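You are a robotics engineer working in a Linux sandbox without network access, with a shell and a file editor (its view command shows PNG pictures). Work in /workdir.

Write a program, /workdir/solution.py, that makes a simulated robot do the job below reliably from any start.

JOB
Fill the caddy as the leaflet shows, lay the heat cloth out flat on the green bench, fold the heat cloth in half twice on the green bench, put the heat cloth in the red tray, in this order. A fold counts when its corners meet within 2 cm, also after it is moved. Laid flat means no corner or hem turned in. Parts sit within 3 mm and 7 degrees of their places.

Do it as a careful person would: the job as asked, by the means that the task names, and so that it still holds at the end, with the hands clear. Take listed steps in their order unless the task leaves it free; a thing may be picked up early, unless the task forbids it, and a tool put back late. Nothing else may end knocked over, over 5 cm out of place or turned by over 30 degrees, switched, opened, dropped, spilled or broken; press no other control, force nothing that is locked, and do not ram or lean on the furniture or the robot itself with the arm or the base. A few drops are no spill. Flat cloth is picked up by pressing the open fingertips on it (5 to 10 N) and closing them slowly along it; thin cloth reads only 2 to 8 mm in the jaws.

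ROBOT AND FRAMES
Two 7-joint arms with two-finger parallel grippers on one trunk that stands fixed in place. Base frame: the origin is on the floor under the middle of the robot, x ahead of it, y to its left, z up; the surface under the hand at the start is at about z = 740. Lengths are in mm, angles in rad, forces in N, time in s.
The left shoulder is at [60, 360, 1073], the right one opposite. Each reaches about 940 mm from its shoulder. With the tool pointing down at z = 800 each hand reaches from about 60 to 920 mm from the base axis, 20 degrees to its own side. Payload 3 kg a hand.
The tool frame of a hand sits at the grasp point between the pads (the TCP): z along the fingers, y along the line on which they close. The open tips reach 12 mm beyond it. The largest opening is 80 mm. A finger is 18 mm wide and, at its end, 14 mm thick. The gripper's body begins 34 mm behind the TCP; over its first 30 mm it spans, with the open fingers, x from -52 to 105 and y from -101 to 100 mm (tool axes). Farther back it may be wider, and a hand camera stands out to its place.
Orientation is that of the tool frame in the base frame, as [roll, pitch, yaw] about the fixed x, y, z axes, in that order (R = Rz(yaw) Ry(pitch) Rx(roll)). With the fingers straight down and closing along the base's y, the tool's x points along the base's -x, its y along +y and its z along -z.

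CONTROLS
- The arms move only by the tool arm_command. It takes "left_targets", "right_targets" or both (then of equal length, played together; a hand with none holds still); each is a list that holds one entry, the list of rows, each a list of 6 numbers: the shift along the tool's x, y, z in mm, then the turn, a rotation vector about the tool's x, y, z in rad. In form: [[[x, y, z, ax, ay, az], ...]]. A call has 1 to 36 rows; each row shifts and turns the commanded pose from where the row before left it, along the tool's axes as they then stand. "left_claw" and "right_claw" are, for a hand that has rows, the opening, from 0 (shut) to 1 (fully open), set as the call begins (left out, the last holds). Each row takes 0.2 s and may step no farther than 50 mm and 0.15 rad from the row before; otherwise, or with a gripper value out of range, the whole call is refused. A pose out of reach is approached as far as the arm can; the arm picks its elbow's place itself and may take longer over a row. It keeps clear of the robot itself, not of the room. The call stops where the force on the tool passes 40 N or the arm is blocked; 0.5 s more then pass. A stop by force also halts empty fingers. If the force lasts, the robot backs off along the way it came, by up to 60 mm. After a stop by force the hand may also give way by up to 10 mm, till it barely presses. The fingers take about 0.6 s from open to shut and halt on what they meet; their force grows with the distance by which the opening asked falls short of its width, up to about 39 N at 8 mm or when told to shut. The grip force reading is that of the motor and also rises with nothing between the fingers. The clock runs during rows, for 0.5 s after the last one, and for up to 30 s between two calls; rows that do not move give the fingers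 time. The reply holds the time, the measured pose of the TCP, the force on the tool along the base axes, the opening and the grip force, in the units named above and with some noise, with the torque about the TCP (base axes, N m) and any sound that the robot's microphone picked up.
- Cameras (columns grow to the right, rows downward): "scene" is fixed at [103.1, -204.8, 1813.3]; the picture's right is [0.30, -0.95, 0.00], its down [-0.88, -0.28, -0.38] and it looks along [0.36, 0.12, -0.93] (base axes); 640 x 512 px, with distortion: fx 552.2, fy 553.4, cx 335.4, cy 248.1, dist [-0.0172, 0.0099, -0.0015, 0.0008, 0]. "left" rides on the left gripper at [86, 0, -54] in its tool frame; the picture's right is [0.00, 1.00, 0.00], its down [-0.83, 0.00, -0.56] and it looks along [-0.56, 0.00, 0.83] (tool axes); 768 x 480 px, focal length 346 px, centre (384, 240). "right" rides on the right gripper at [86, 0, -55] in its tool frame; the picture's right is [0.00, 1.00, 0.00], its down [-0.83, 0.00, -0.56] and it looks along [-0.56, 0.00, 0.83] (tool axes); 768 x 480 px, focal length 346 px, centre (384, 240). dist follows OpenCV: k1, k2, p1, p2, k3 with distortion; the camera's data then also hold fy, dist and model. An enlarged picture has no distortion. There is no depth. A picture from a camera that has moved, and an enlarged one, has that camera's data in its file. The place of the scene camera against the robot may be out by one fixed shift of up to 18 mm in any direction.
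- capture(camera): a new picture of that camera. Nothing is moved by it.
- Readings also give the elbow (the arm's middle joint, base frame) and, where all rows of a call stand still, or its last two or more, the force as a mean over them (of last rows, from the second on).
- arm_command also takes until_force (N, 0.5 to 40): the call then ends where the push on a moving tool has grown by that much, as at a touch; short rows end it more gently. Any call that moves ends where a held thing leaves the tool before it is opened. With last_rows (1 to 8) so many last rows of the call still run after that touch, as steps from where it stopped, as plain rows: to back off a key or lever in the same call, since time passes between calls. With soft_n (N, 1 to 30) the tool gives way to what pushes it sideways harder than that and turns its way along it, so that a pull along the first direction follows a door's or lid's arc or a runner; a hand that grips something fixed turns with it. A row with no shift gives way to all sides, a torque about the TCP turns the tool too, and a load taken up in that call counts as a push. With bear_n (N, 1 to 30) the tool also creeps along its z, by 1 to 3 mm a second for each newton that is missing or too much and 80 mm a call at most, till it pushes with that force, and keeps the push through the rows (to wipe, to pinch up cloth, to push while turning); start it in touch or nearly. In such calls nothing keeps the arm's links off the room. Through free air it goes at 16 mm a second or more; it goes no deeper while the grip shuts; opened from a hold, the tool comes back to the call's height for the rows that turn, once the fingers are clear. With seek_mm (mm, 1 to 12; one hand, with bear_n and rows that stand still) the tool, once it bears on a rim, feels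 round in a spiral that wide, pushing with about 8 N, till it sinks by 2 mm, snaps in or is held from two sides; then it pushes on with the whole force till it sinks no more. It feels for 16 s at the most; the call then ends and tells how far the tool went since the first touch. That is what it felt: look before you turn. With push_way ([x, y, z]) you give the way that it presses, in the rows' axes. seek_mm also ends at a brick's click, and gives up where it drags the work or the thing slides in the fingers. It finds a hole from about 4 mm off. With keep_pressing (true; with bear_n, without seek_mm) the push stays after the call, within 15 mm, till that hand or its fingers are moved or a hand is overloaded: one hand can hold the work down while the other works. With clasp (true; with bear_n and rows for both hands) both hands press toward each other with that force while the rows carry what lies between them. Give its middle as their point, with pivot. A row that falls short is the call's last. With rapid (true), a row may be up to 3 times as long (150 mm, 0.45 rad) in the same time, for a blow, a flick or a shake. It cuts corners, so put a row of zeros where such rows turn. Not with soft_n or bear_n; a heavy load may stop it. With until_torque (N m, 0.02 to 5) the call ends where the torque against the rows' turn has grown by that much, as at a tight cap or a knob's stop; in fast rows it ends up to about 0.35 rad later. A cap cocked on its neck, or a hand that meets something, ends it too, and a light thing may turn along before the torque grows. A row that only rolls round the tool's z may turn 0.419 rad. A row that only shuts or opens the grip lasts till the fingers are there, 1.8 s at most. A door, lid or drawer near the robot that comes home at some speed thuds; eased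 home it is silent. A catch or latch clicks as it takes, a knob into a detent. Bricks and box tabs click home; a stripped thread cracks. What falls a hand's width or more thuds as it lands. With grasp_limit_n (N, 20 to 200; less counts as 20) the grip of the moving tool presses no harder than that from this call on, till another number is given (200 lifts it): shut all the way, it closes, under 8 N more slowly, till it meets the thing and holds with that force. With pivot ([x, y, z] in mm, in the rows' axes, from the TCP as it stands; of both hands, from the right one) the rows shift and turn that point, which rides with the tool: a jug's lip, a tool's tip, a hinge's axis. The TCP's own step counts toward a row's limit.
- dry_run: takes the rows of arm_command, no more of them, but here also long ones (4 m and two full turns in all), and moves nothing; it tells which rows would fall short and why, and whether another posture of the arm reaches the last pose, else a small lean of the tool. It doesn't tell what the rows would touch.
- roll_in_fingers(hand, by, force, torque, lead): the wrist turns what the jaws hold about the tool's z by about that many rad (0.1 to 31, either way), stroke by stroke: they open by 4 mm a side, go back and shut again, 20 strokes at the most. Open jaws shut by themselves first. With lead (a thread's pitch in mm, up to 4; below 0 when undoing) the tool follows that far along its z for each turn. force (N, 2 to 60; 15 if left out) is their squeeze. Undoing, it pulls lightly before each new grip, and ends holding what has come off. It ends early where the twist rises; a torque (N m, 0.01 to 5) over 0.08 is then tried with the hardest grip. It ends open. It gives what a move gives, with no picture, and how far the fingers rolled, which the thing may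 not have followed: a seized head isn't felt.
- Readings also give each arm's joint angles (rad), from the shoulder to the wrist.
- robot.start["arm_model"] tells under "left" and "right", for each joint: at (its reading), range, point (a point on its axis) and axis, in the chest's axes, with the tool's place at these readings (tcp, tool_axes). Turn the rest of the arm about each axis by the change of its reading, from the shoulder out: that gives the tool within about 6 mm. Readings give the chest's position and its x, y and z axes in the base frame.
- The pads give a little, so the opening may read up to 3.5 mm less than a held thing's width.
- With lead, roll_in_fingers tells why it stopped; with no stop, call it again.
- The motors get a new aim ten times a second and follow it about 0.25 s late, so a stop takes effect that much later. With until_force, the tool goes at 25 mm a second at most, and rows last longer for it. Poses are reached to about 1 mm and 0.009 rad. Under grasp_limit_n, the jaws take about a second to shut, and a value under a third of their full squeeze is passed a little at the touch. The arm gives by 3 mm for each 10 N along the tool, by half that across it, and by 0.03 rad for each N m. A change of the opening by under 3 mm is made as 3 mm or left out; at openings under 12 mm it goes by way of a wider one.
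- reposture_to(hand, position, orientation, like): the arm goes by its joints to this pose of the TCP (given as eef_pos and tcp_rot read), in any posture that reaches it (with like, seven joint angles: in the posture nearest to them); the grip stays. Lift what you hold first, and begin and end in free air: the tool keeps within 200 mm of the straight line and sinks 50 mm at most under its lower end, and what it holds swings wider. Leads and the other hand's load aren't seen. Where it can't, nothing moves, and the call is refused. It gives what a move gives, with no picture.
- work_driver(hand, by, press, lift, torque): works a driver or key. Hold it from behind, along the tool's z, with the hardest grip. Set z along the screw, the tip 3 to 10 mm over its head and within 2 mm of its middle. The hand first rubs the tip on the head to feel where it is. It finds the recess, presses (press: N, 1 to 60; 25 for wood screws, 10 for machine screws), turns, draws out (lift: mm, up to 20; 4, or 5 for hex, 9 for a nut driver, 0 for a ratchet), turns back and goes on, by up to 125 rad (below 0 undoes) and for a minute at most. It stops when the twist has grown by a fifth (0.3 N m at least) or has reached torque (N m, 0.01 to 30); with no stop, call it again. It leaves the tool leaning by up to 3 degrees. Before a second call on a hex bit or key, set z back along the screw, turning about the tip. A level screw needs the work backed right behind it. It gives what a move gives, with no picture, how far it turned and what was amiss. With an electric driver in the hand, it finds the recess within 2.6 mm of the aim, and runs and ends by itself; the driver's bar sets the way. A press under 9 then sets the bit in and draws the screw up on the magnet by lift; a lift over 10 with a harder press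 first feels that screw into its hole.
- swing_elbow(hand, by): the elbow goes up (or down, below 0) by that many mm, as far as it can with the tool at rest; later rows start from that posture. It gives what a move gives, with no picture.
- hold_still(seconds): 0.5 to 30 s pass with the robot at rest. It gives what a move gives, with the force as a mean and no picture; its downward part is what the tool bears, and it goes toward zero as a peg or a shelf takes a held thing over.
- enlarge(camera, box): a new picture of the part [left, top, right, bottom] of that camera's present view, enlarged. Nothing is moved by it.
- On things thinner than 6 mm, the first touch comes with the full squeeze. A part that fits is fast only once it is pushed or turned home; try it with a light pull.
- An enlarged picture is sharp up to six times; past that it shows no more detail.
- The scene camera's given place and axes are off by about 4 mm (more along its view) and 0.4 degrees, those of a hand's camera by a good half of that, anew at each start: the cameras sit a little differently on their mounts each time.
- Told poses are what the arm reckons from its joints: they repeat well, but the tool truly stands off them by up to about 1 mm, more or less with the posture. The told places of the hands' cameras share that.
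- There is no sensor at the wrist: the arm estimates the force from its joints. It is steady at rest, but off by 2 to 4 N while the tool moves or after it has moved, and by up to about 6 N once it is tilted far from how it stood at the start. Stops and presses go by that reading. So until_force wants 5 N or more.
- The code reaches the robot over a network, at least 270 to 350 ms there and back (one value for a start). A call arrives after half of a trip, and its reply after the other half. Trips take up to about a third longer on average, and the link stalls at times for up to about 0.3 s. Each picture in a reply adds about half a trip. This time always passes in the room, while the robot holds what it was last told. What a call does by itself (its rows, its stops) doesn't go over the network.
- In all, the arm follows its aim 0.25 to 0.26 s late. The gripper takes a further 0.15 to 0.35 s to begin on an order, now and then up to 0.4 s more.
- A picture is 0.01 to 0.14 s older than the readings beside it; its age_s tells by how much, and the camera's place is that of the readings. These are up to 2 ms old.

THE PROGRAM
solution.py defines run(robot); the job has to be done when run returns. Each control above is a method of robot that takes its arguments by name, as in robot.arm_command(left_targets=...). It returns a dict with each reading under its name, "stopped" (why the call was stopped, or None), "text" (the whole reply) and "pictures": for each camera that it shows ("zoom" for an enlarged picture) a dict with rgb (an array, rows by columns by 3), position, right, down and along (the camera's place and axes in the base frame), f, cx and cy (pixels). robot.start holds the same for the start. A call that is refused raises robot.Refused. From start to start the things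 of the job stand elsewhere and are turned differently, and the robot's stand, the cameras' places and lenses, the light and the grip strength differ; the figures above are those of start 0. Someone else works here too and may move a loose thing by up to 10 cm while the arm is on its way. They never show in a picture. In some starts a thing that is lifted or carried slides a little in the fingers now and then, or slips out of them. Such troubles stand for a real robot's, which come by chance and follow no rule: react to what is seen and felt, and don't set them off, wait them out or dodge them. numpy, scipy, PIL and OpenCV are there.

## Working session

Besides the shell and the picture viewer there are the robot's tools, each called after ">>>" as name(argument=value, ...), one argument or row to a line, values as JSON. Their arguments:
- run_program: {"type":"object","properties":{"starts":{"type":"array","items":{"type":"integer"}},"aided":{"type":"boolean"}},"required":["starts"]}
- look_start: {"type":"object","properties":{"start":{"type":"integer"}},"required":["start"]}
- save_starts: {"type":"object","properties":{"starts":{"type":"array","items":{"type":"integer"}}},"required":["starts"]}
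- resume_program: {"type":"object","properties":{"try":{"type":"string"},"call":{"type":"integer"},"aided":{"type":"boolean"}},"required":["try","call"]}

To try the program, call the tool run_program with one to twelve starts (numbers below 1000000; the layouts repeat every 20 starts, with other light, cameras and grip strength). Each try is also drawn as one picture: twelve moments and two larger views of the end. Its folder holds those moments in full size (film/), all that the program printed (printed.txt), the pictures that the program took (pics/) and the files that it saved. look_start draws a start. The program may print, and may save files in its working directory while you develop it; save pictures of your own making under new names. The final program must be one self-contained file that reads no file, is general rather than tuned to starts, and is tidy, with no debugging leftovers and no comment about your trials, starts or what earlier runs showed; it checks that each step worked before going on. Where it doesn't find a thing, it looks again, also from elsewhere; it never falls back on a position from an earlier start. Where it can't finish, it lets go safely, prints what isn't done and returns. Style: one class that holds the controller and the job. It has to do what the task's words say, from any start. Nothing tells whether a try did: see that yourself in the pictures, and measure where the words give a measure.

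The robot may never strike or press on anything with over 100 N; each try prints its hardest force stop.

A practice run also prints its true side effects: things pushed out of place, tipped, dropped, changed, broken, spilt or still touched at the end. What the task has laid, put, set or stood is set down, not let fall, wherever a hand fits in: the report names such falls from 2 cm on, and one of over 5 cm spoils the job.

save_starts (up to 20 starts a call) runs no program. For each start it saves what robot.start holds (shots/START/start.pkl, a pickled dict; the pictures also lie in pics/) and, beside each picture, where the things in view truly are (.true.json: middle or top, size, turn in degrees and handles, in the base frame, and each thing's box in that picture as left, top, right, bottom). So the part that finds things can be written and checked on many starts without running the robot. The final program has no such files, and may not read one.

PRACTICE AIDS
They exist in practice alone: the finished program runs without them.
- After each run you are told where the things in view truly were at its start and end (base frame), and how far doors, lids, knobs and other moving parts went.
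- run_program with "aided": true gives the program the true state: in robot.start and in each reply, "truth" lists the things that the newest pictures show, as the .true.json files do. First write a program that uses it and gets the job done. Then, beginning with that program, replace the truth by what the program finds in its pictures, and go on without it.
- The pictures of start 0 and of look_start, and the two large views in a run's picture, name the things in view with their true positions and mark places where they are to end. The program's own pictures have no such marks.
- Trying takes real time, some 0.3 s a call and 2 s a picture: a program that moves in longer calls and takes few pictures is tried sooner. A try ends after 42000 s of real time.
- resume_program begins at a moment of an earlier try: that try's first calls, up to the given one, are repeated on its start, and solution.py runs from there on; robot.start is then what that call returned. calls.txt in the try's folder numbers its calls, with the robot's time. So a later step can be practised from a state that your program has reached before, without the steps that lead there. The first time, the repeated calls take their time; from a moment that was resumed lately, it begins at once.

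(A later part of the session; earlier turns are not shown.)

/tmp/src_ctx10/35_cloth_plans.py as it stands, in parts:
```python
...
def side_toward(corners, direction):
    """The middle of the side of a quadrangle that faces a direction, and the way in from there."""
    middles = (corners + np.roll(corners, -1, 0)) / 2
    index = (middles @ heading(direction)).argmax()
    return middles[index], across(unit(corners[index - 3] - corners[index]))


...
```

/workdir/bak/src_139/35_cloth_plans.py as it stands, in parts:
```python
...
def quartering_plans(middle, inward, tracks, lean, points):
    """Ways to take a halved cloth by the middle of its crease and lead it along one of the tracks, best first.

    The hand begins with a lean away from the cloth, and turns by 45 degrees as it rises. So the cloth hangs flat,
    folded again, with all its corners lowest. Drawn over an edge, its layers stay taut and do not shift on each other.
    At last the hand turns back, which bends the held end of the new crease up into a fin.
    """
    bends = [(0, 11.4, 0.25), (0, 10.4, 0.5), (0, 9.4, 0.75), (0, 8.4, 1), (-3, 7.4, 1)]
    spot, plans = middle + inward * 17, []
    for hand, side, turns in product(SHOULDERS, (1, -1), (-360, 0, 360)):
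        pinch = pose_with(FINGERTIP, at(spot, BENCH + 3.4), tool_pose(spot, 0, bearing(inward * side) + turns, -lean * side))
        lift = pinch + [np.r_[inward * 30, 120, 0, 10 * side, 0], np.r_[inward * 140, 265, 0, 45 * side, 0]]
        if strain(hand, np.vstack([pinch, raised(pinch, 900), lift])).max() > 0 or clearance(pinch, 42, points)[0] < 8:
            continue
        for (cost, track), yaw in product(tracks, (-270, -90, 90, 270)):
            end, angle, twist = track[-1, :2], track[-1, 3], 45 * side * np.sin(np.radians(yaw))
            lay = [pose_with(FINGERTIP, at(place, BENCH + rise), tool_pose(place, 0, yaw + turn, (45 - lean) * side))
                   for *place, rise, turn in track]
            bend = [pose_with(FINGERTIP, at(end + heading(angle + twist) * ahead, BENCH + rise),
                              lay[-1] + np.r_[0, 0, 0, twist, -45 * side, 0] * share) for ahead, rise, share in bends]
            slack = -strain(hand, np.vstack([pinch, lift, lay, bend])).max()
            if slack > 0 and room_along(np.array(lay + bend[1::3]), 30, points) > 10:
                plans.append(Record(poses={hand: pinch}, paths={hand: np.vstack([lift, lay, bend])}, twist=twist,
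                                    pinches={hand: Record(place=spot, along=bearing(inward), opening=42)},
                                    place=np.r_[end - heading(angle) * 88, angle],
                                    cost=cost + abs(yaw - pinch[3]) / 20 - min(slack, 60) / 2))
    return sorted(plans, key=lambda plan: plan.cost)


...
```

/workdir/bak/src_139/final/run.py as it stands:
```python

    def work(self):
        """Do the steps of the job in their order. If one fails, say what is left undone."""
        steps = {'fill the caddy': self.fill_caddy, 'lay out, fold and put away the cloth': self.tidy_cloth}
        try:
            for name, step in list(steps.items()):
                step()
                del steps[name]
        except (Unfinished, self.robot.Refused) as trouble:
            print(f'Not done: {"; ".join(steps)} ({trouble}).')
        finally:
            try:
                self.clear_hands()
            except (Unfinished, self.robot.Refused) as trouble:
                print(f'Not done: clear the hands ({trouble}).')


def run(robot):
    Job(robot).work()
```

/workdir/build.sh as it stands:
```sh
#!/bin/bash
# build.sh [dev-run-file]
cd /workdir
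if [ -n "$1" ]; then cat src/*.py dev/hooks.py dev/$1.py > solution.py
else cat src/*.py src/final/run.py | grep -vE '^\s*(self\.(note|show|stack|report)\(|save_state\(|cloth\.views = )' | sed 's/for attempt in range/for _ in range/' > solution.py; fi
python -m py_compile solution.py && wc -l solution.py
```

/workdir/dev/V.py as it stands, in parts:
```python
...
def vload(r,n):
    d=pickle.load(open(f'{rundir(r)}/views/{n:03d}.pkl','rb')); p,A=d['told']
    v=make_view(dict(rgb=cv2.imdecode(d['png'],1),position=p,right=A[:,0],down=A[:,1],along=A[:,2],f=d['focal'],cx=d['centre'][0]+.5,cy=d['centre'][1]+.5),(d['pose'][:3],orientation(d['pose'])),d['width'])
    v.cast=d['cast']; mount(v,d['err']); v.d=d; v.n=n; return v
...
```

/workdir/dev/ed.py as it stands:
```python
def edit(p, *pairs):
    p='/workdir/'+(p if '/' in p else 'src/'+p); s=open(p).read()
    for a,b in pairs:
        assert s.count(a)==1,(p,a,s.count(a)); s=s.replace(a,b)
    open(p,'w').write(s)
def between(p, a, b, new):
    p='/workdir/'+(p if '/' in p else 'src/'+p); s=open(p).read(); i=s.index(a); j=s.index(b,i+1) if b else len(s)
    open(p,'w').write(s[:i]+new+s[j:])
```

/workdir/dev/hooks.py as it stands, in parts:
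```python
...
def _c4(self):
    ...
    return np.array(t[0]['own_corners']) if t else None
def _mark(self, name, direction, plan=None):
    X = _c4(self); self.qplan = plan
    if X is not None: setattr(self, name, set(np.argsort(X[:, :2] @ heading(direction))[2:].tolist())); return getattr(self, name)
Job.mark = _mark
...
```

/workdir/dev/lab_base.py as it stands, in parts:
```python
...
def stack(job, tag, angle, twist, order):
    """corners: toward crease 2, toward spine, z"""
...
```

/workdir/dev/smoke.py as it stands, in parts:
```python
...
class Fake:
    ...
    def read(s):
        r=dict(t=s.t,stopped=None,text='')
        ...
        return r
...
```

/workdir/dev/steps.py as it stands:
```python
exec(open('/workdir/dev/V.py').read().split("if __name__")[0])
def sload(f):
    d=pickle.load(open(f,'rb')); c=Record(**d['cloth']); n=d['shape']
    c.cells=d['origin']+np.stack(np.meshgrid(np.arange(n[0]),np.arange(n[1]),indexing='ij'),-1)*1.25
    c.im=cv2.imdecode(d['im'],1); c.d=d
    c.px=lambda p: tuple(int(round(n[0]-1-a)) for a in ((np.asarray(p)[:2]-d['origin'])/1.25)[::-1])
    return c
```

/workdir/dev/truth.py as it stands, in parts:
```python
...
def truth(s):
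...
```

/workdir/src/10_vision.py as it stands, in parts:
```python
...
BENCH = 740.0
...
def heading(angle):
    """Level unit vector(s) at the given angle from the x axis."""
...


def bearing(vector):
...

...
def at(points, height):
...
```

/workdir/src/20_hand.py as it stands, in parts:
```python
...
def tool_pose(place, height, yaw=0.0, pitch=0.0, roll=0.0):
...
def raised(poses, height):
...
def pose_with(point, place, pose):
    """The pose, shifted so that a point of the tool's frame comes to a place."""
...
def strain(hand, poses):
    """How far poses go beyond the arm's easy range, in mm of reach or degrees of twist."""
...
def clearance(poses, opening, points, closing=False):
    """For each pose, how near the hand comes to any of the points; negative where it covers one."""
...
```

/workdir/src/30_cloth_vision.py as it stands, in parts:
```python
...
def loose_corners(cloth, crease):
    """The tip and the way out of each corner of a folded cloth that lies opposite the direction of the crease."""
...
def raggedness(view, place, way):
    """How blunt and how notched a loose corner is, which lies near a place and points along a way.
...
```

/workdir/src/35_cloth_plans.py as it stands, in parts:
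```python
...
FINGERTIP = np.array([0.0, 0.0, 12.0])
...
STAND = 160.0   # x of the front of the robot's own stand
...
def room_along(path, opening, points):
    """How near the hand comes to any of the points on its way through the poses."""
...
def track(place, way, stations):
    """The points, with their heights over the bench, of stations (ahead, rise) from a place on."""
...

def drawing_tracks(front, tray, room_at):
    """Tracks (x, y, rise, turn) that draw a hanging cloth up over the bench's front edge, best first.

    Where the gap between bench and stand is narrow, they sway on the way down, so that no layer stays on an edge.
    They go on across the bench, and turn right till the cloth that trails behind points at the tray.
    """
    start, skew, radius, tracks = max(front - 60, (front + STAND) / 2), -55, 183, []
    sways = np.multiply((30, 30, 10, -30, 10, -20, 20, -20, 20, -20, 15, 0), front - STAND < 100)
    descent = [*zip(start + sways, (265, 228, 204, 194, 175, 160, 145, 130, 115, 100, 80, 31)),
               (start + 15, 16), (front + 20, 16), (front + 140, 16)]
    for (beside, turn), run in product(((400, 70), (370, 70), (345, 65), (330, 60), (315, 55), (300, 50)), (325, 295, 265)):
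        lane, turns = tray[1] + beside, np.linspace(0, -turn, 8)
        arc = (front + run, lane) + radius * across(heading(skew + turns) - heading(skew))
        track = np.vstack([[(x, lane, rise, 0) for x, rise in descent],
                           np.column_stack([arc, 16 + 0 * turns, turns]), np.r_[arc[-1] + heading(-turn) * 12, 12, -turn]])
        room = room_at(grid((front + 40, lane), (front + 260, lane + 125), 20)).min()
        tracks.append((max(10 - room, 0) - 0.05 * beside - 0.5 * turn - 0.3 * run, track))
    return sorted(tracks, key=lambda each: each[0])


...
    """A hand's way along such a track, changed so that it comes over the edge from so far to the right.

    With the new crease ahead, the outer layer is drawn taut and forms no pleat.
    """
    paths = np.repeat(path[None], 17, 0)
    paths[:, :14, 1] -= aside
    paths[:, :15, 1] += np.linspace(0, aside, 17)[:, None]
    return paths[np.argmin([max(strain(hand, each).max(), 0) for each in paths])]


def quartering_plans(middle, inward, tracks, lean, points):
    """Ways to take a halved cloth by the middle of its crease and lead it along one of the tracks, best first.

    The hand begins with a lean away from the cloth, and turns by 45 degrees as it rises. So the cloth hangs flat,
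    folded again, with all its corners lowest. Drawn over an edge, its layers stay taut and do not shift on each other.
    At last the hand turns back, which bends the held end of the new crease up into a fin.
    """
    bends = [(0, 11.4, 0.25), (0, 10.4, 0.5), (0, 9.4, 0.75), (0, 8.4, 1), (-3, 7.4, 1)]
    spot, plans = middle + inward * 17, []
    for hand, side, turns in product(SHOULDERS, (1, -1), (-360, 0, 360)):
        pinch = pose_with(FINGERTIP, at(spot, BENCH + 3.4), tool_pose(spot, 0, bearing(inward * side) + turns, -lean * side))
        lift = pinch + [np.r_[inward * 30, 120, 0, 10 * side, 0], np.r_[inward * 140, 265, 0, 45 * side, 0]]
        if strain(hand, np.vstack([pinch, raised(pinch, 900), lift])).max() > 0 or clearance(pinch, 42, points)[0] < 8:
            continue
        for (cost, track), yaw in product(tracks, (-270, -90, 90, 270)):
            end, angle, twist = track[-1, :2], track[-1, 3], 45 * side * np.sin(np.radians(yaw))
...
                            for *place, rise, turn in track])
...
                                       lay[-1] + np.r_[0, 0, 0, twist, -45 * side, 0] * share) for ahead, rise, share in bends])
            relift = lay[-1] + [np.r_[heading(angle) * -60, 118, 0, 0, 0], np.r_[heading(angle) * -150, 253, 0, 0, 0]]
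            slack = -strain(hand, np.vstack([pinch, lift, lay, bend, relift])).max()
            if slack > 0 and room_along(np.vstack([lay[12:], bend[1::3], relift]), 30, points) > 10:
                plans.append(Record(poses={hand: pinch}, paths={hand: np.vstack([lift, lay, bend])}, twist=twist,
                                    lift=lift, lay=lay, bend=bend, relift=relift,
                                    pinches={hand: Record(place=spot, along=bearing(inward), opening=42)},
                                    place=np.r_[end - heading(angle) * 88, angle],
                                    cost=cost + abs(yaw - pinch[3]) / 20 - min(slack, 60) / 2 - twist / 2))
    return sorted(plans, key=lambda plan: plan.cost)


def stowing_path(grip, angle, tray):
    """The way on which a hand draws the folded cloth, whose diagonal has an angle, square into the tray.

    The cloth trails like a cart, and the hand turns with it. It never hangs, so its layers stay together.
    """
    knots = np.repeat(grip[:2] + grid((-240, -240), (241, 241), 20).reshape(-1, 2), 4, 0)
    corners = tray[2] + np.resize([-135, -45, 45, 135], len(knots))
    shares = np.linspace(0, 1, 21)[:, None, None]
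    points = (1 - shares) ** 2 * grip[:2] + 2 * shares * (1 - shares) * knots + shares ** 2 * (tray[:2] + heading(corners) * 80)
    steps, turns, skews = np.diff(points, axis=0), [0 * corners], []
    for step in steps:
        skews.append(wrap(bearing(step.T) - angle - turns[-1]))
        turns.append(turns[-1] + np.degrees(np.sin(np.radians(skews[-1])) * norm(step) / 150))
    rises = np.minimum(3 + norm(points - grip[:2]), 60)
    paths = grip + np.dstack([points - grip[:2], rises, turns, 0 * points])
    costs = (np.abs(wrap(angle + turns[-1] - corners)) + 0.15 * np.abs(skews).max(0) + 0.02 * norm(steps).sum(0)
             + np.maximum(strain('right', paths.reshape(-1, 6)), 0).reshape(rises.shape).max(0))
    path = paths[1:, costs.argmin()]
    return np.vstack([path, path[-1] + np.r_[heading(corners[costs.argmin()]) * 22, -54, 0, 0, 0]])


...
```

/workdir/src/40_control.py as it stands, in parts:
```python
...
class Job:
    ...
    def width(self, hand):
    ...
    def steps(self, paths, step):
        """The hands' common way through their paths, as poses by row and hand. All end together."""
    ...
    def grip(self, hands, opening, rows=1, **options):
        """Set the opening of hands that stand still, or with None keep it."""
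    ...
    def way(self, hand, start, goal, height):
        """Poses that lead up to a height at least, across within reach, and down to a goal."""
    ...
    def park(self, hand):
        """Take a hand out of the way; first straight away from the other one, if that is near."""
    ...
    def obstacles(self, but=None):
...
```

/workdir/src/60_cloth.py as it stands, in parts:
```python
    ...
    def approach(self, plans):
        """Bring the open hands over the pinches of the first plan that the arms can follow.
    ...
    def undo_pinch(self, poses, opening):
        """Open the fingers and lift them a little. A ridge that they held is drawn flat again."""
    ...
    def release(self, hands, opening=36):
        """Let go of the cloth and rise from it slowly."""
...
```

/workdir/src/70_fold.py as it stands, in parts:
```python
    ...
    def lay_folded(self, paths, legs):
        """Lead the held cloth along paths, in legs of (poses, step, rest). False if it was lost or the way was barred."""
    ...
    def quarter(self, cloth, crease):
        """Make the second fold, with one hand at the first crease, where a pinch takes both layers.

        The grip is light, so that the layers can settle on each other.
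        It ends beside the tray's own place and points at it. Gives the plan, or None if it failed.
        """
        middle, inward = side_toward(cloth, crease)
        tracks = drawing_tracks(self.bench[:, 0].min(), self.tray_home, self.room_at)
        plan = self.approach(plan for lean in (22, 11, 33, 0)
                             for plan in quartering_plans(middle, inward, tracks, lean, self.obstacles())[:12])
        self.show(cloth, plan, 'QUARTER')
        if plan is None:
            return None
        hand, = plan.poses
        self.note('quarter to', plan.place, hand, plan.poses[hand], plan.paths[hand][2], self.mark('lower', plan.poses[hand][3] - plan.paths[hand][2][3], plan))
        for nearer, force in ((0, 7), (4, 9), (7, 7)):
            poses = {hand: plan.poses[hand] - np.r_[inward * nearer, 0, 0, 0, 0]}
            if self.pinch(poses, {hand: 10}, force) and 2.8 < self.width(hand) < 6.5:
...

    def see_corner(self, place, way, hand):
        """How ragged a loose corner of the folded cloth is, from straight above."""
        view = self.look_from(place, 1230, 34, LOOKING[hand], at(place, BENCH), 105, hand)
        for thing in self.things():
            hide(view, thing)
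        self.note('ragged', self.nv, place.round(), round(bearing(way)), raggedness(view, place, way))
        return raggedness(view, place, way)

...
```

```bash
cd /workdir && python - <<'E'
import sys; sys.path.insert(0,'dev')
from ed import *
edit('35_cloth_plans.py',("def quartering_plans(middle, inward, tracks, lean, points):","def quartering_plans(middle, inward, tracks, twist, lean, points):"),
("""        for (cost, track), yaw in product(tracks, (-270, -90, 90, 270)):
            end, angle, twist = track[-1, :2], track[-1, 3], 45 * side * np.sin(np.radians(yaw))
""","""        for (cost, track), yaw in product(tracks, (2 * twist * side, -6 * twist * side)):
            end, angle = track[-1, :2], track[-1, 3]
"""),(" - min(slack, 60) / 2 - twist / 2))"," - min(slack, 60) / 2))"),
("    At last the hand turns back, which bends the held end of the new crease up into a fin.","    At last the hand turns back, which bends the held end of the new crease up into a fin.\n    That crease faces a twist (45 or -45) to the left of the way."))
edit('70_fold.py',("""plan for lean in (22, 11, 33, 0)
                             for plan in quartering_plans(middle, inward, tracks, lean,""","""plan for twist, lean in product((45, -45), (22, 11, 33, 0))
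                             for plan in quartering_plans(middle, inward, tracks, twist, lean,"""))
E
B=run_slant Q=1 python dev/smoke.py 133_start242 123_start205 123_start208 123_start209 132_start235 133_start257 2>&1 | sed 's/array//g; s/  */ /g' | cut -c1-190
python - <<'E'
exec(open('/workdir/dev/steps.py').read())
import re
# raggedness on stored top views, as a code check
for r,k in (('133_start257',7),('133_start240',7),('133_start243',23),('123_start203',16),('133_start257',9)):
    c=sload(f'/workdir/runs/{r}/steps/{k:02d}.pkl'); v=vload(f"/workdir/runs/{r}/views/{c.d['view']:03d}.pkl") if 'vload' in globals() else None
    if v is None: print([n for n in globals() if 'load' in n]); break
    T=np.array(c.d['truth']['own_corners'])[:,:2].mean(0); print(r,[(t.round(),raggedness(v,t,w)) for t,w in loose_corners(c,bearing(c.centre-T))])
E
head -20 dev/V.py
```

```text
2439 solution.py
start242 [ 590. -336. 0.] sq [570. 0. 0.] half [530. -70. 178.] q (([ 613., -130., -50.]), 45, ('r', -11, ([310., -29.]), -117)) [ -4. -16. -135.] [90, 11, 0] 3.5
start205 [ 539. -384. 0.] sq [ 550. -130. 15.] half [ 470. -130. 175.] q (([ 568., -174., -55.]), 45, ('r', -11, ([265., -62.]), -147)) [ -5. -18. -135.] [90, 13, 0] 6.0
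start208 [ 539. -282. 0.] sq [550. -10. 0.] half [490. -10. 178.] q (([568., -76., -50.]), 45, ('r', -11, ([265., 25.]), -122)) [ -5. -16. -135.] [90, 11, 0] 4.2
start209 [ 587. -336. 0.] sq [570. 0. 0.] half [530. -70. 178.] q (([ 613., -130., -50.]), 45, ('r', -11, ([310., -29.]), -117)) [ -6. -15. -134.] [90, 11, 0] 3.2
start235 [ 440. -333. 0.] sq [520. -90. 0.] half [510. -70. -2.] q (([ 516., -116., -65.]), 45, ('r', -11, ([217., 19.]), -167)) [ -6. -19. -134.] [90, 16, 0] 5.5
start257 [ 542. -384. 0.] sq [ 550. -150. 0.] half [ 550. -150. -2.] q (([ 593., -178., -50.]), 45, ('r', -11, ([260., -77.]), -145)) [ -5. -16. -135.] [90, 11, 0] 6.1
import sys,glob,pickle,time,os
sys.path.insert(0,'/workdir/dev')
for _f in sorted(glob.glob('/workdir/src/[123]*.py')): exec(open(_f).read())
np.set_printoptions(precision=2,suppress=True,linewidth=200)
def rundir(r): return sorted(glob.glob(f'/workdir/runs/{r}'))[-1] if glob.glob(f'/workdir/runs/{r}') else sorted(glob.glob(f'/workdir/runs/{r}*'))[-1]
def vload(r,n):
    d=pickle.load(open(f'{rundir(r)}/views/{n:03d}.pkl','rb')); p,A=d['told']
    v=make_view(dict(rgb=cv2.imdecode(d['png'],1),position=p,right=A[:,0],down=A[:,1],along=A[:,2],f=d['focal'],cx=d['centre'][0]+.5,cy=d['centre'][1]+.5),(d['pose'][:3],orientation(d['pose'])),d['width'])
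    v.cast=d['cast']; mount(v,d['err']); v.d=d; v.n=n; return v
def nviews(r): return len(glob.glob(f'{rundir(r)}/views/*.pkl'))
def sheet(ims,cols,W,name='/workdir/v/m.png'):
    ims=[cv2.resize(np.clip(i,0,255).astype(np.uint8),(W,int(i.shape[0]*W/i.shape[1])),interpolation=cv2.INTER_AREA) for i in ims]; H=max(i.shape[0] for i in ims)
    M=np.zeros((H*((len(ims)+cols-1)//cols),W*cols,3),np.uint8)
    for k,i in enumerate(ims): M[k//cols*H:k//cols*H+i.shape[0],k%cols*W:(k%cols+1)*W]=i if i.ndim==3 else i[...,None]
    cv2.imwrite(name,M[:,:,::-1])
def dots(im,px,col=(255,255,0),r=1):
    for p in np.reshape(px,(-1,2)): cv2.circle(im,(int(round(p[0])),int(round(p[1]))),r,col,-1)
    return im
def caption(im,t,s=0.9):
    im=np.ascontiguousarray(np.clip(im,0,255).astype(np.uint8)); cv2.putText(im,str(t),(5,int(28*s)),0,s,(255,255,0),2); return imTraceback (most recent call last):
  File "<stdin>", line 5, in <module>
TypeError: vload() missing 1 required positional argument: 'n'
```

```bash
cd /workdir && python - <<'E'
import sys; sys.path.insert(0,'dev')
from ed import *
between('35_cloth_plans.py','def quartering_plans(','def stowing_path(','''def drawing(track, yaw, side, lean):
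    """The poses of a hand along a track, those that then bend up a fin, and those that lift the cloth again instead.

    The new crease faces a twist to the left of the way. The hand turns to that, which bends its held end up.
    """
    end, angle, twist = track[-1, :2], track[-1, 3], 45 * side * np.sin(np.radians(yaw))
    lay = np.array([pose_with(FINGERTIP, at(place, BENCH + rise), tool_pose(place, 0, yaw + turn, (45 - lean) * side))
                    for *place, rise, turn in track])
    bend = np.array([pose_with(FINGERTIP, at(end + heading(angle + twist) * ahead, BENCH + rise),
                               lay[-1] + np.r_[0, 0, 0, twist, -45 * side, 0] * share)
                     for ahead, rise, share in ((0, 11.4, 0.25), (0, 10.4, 0.5), (0, 9.4, 0.75), (0, 8.4, 1), (-3, 7.4, 1))])
    relift = lay[-1] + [np.r_[heading(angle) * -60, 118, 0, 0, 0], np.r_[heading(angle) * -150, 253, 0, 0, 0]]
    return Record(lay=lay, bend=bend, relift=relift, twist=twist, place=np.r_[end - heading(angle) * 88, angle])


def quartering_plans(middle, inward, tracks, narrow, points):
    """Ways for the right hand to take a halved cloth by the middle of its crease and lead it along a track, best first.

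    The hand begins with a lean away from the cloth, and turns by 45 degrees as it rises. So the cloth hangs flat,
    folded again, with all its corners lowest. Drawn over an edge, its layers stay taut and do not shift on each other.
    """
    spot, plans = middle + inward * 17, []
    for lean, side, turns in product((22, 11, 33, 0), (1, -1), (-360, 0, 360)):
        pinch = pose_with(FINGERTIP, at(spot, BENCH + 3.4), tool_pose(spot, 0, bearing(inward * side) + turns, -lean * side))
        lift = pinch + [np.r_[inward * 30, 120, 0, 10 * side, 0], np.r_[inward * 140, 265, 0, 45 * side, 0]]
        if strain('right', np.vstack([pinch, raised(pinch, 900), lift])).max() > 0 or clearance(pinch, 42, points)[0] < 8:
            continue
        for (cost, track), yaw in product(tracks, (-90, 90)):
            way = drawing(track, yaw, side, lean)
            path = np.vstack([lift, way.lay, way.bend])
            slack = -strain('right', np.vstack([pinch, path, way.relift])).max()
            cost += abs(yaw - pinch[3]) / 20 + 2 * abs(lean - 22) - min(slack, 60) / 2 - way.twist * (1 if narrow else 0.1)
            if slack > 0:
                plans.append(Record(**vars(way), lift=lift, poses={'right': pinch}, paths={'right': path}, cost=cost,
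                                    pinches={'right': Record(place=spot, along=bearing(inward), opening=42)}))
    return (plan for plan in sorted(plans, key=lambda plan: plan.cost)
            if room_along(np.vstack([plan.lay[12:], plan.bend[1::3], plan.relift]), 30, points) > 10)


''')
edit('35_cloth_plans.py',("def drawing_tracks(front, tray, room_at):","def drawing_tracks(front, narrow, tray, room_at):"),("15, 0), front - STAND < 100)","15, 0), narrow)"),
("def slanted(hand, path, aside):","def slanted(path, aside):"),("max(strain(hand, each).max(), 0)","max(strain('right', each).max(), 0)"),("A hand's way along such a track","The right hand's way along such a track"))
between('70_fold.py','        middle, inward = side_toward(cloth, crease)\n        tracks','    def see_corner','''        hands, front, (middle, inward) = ['right'], self.bench[:, 0].min(), side_toward(cloth, crease)
        narrow = front - STAND < 100
        tracks = drawing_tracks(front, narrow, self.tray_home, self.room_at)
        plan = self.approach(islice(quartering_plans(middle, inward, tracks, narrow, self.obstacles()), 60))
        self.show(cloth, plan, 'QUARTER')
        if plan is None:
            return None
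        self.note('quarter to', plan.place, plan.poses['right'], plan.lay[0], self.mark('lower', plan.poses['right'][3] - plan.lay[0][3], plan))
        for nearer, force in ((0, 7), (4, 9), (7, 7)):
            poses = {'right': plan.poses['right'] - np.r_[inward * nearer, 0, 0, 0, 0]}
            if self.pinch(poses, {'right': 10}, force) and 2.8 < self.width('right') < 6.5:
                break
            self.undo_pinch(poses, 42)
        else:
            self.rise(hands)
            return None
        for opening, rows in ((12, 2), (None, 4), (4.4, 4), (None, 5)):
            self.grip(hands, opening, rows=rows)
        self.note('soft', self.width('right'), self.readings['right_finger_force'])
        slants = self.slants(narrow) if plan.twist > 0 else [0] * 7
        if not (self.draw_over_edge(plan, slants) and self.lay_folded({'right': plan.bend}, [(5, 4, 3)])):
            return None
        self.release(hands, 18)
        self.note('quartered', self.truth())
        return plan

    def draw_over_edge(self, plan, slants):
        """Lift the held cloth and draw it over the bench's edge, at one slant after another till its corners meet.

        False if it was lost or the way was barred.
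        """
        legs = ((2, 16, 0), (1, 25, 6), (4, 10, 0), (7, 14, 2), (4, 16, 0), (8, 14, 0))
        lift, way = plan.lift, -heading(plan.place[2])
        for aside in slants:
            if not self.lay_folded({'right': np.vstack([lift, slanted(plan.lay, aside)])}, legs):
                return False
            self.stack(aside)
            ragged = self.see_corner(plan.place[:2] + way * 125, way, 'left')
            self.park('left')
            if self.enough(ragged):
                break
            lift = plan.relift
        return True

''')
edit('dev/hooks.py',("X = _c4(self); self.qplan = plan\n","X = _c4(self); self.qplan = plan; self.draws = 0\n"))
E
B=run_slant Q=1 python dev/smoke.py $(cat dev/layout_runs.txt) 2>&1 | sed 's/array//g; s/  */ /g; s/\[.* q / /' | cut -c1-190
python - <<'E'
exec(open('/workdir/dev/steps.py').read())
for r,k in (('133_start257',7),('133_start240',7),('133_start243',23),('123_start203',16),('133_start257',9)):
    c=sload(f'/workdir/runs/{r}/steps/{k:02d}.pkl'); v=vload(r,c.d['view'])
    T=np.array(c.d['truth']['own_corners'])[:,:2].mean(0); print(r,[(t.round(),raggedness(v,t,w)) for t,w in loose_corners(c,bearing(c.centre-T))])
E
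```

```text
2447 solution.py
start240  (([ 519., -225., -70.]), 45, ('r', -11, ([220., -79.]), -186)) [ -6. -4. -134.] [90, 0, 0] 3.5
start221  (([ 589., -174., -70.]), 45, ('r', -22, ([260., -30.]), -171)) [ -5. -5. -135.] [90, 0, 0] 3.5
start242  (([639., -75., -70.]), -45, ('r', 22, ([310., 59.]), -158)) [ -5. -4. -135.] [90, 0, 0] 3.3
start243  (([519., -72., -70.]), 45, ('r', -22, ([220., 72.]), -217)) [ -5. -5. -135.] [90, 0, 0] 3.8
start244  (([ 619., -177., -70.]), 45, ('r', -22, ([260., -33.]), -165)) [ -4. -5. -135.] [90, 0, 0] 4.0
start205  (([ 628., -170., -60.]), -45, ('r', 22, ([265., -59.]), -137)) [ -6. -45. -134.] [90, 41, 0] 5.4
start226  (([ 574., -120., -70.]), 45, ('r', -22, ([218., 24.]), -168)) [ -5. -5. -135.] [90, 0, 0] 4.1
start247  (([ 519., -201., -70.]), 45, ('r', -11, ([220., -55.]), -185)) [ -4. -6. -136.] [90, 5, 0] 4.4
start208  (([624., -51., -70.]), -45, ('r', 22, ([265., 83.]), -168)) [ -6. -30. -134.] [90, 26, 0] 4.1
start209  (([639., -75., -70.]), -45, ('r', 22, ([310., 59.]), -158)) [ -5. -5. -135.] [90, 0, 0] 3.2
start230  (([ 519., -123., -70.]), 45, ('r', -22, ([220., 21.]), -216)) [ -6. -4. -134.] [90, 0, 0] 3.3
start231  (([569., -72., -70.]), -45, ('r', 22, ([215., 62.]), -171)) [ -4. -6. -135.] [90, 0, 0] 3.9
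start252  (([ 564., -105., -70.]), -45, ('r', 22, ([212., 29.]), -168)) [ -5. -31. -135.] [90, 26, 0] 4.0
start233  (([ 521., -218., -65.]), 45, ('r', -11, ([220., -83.]), -197)) [ -5. -21. -135.] [90, 16, 0] 4.4
start234  (([ 624., -126., -70.]), -45, ('r', 22, ([265., 8.]), -168)) [ -5. -5. -135.] [90, 0, 0] 3.1
start235  (([ 516., -116., -65.]), 45, ('r', -11, ([217., 19.]), -190)) [ -6. -19. -134.] [90, 16, 0] 4.8
start176  (([ 619., -123., -70.]), -45, ('r', 22, ([260., 11.]), -165)) [ -5. -5. -135.] [90, 0, 0] 3.3
start257  (([ 593., -178., -50.]), 45, ('r', -11, ([260., -77.]), -127)) [ -5. -16. -135.] [90, 11, 0] 5.4
start258  (([ 566., -119., -65.]), -45, ('r', 22, ([212., 4.]), -152)) [ -6. -43. -134.] [90, 39, 0] 4.5
start259  (([ 644., -123., -70.]), -45, ('r', 22, ([315., 11.]), -158)) [ -5. -5. -135.] [90, 0, 0] 3.3
133_start257 [(array([579., -56.]), np.float64(8.2586521870819))]
133_start240 [(array([ 536., -100.]), np.float64(12.230105433207392))]
133_start243 [(array([509.,  45.]), np.float64(31.03401763514286))]
123_start203 [(array([469.,  33.]), np.float64(17.77706012694105))]
133_start257 [(array([ 616., -336.]), np.float64(7.651094348825554))]
```

```bash
cd /workdir && B=run_slant python dev/smoke.py 133_start247 | tail -1 && ./build.sh run_slant
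```

```text
    [('rub', 2, 1), ('rub', 2, 1), ('rub', 1, 108), ('rub', 2, 1), ('FLIP co1.0 co1.0', 2, 1), ('co1.0', 1, 0)] 4.5
2447 solution.py
```

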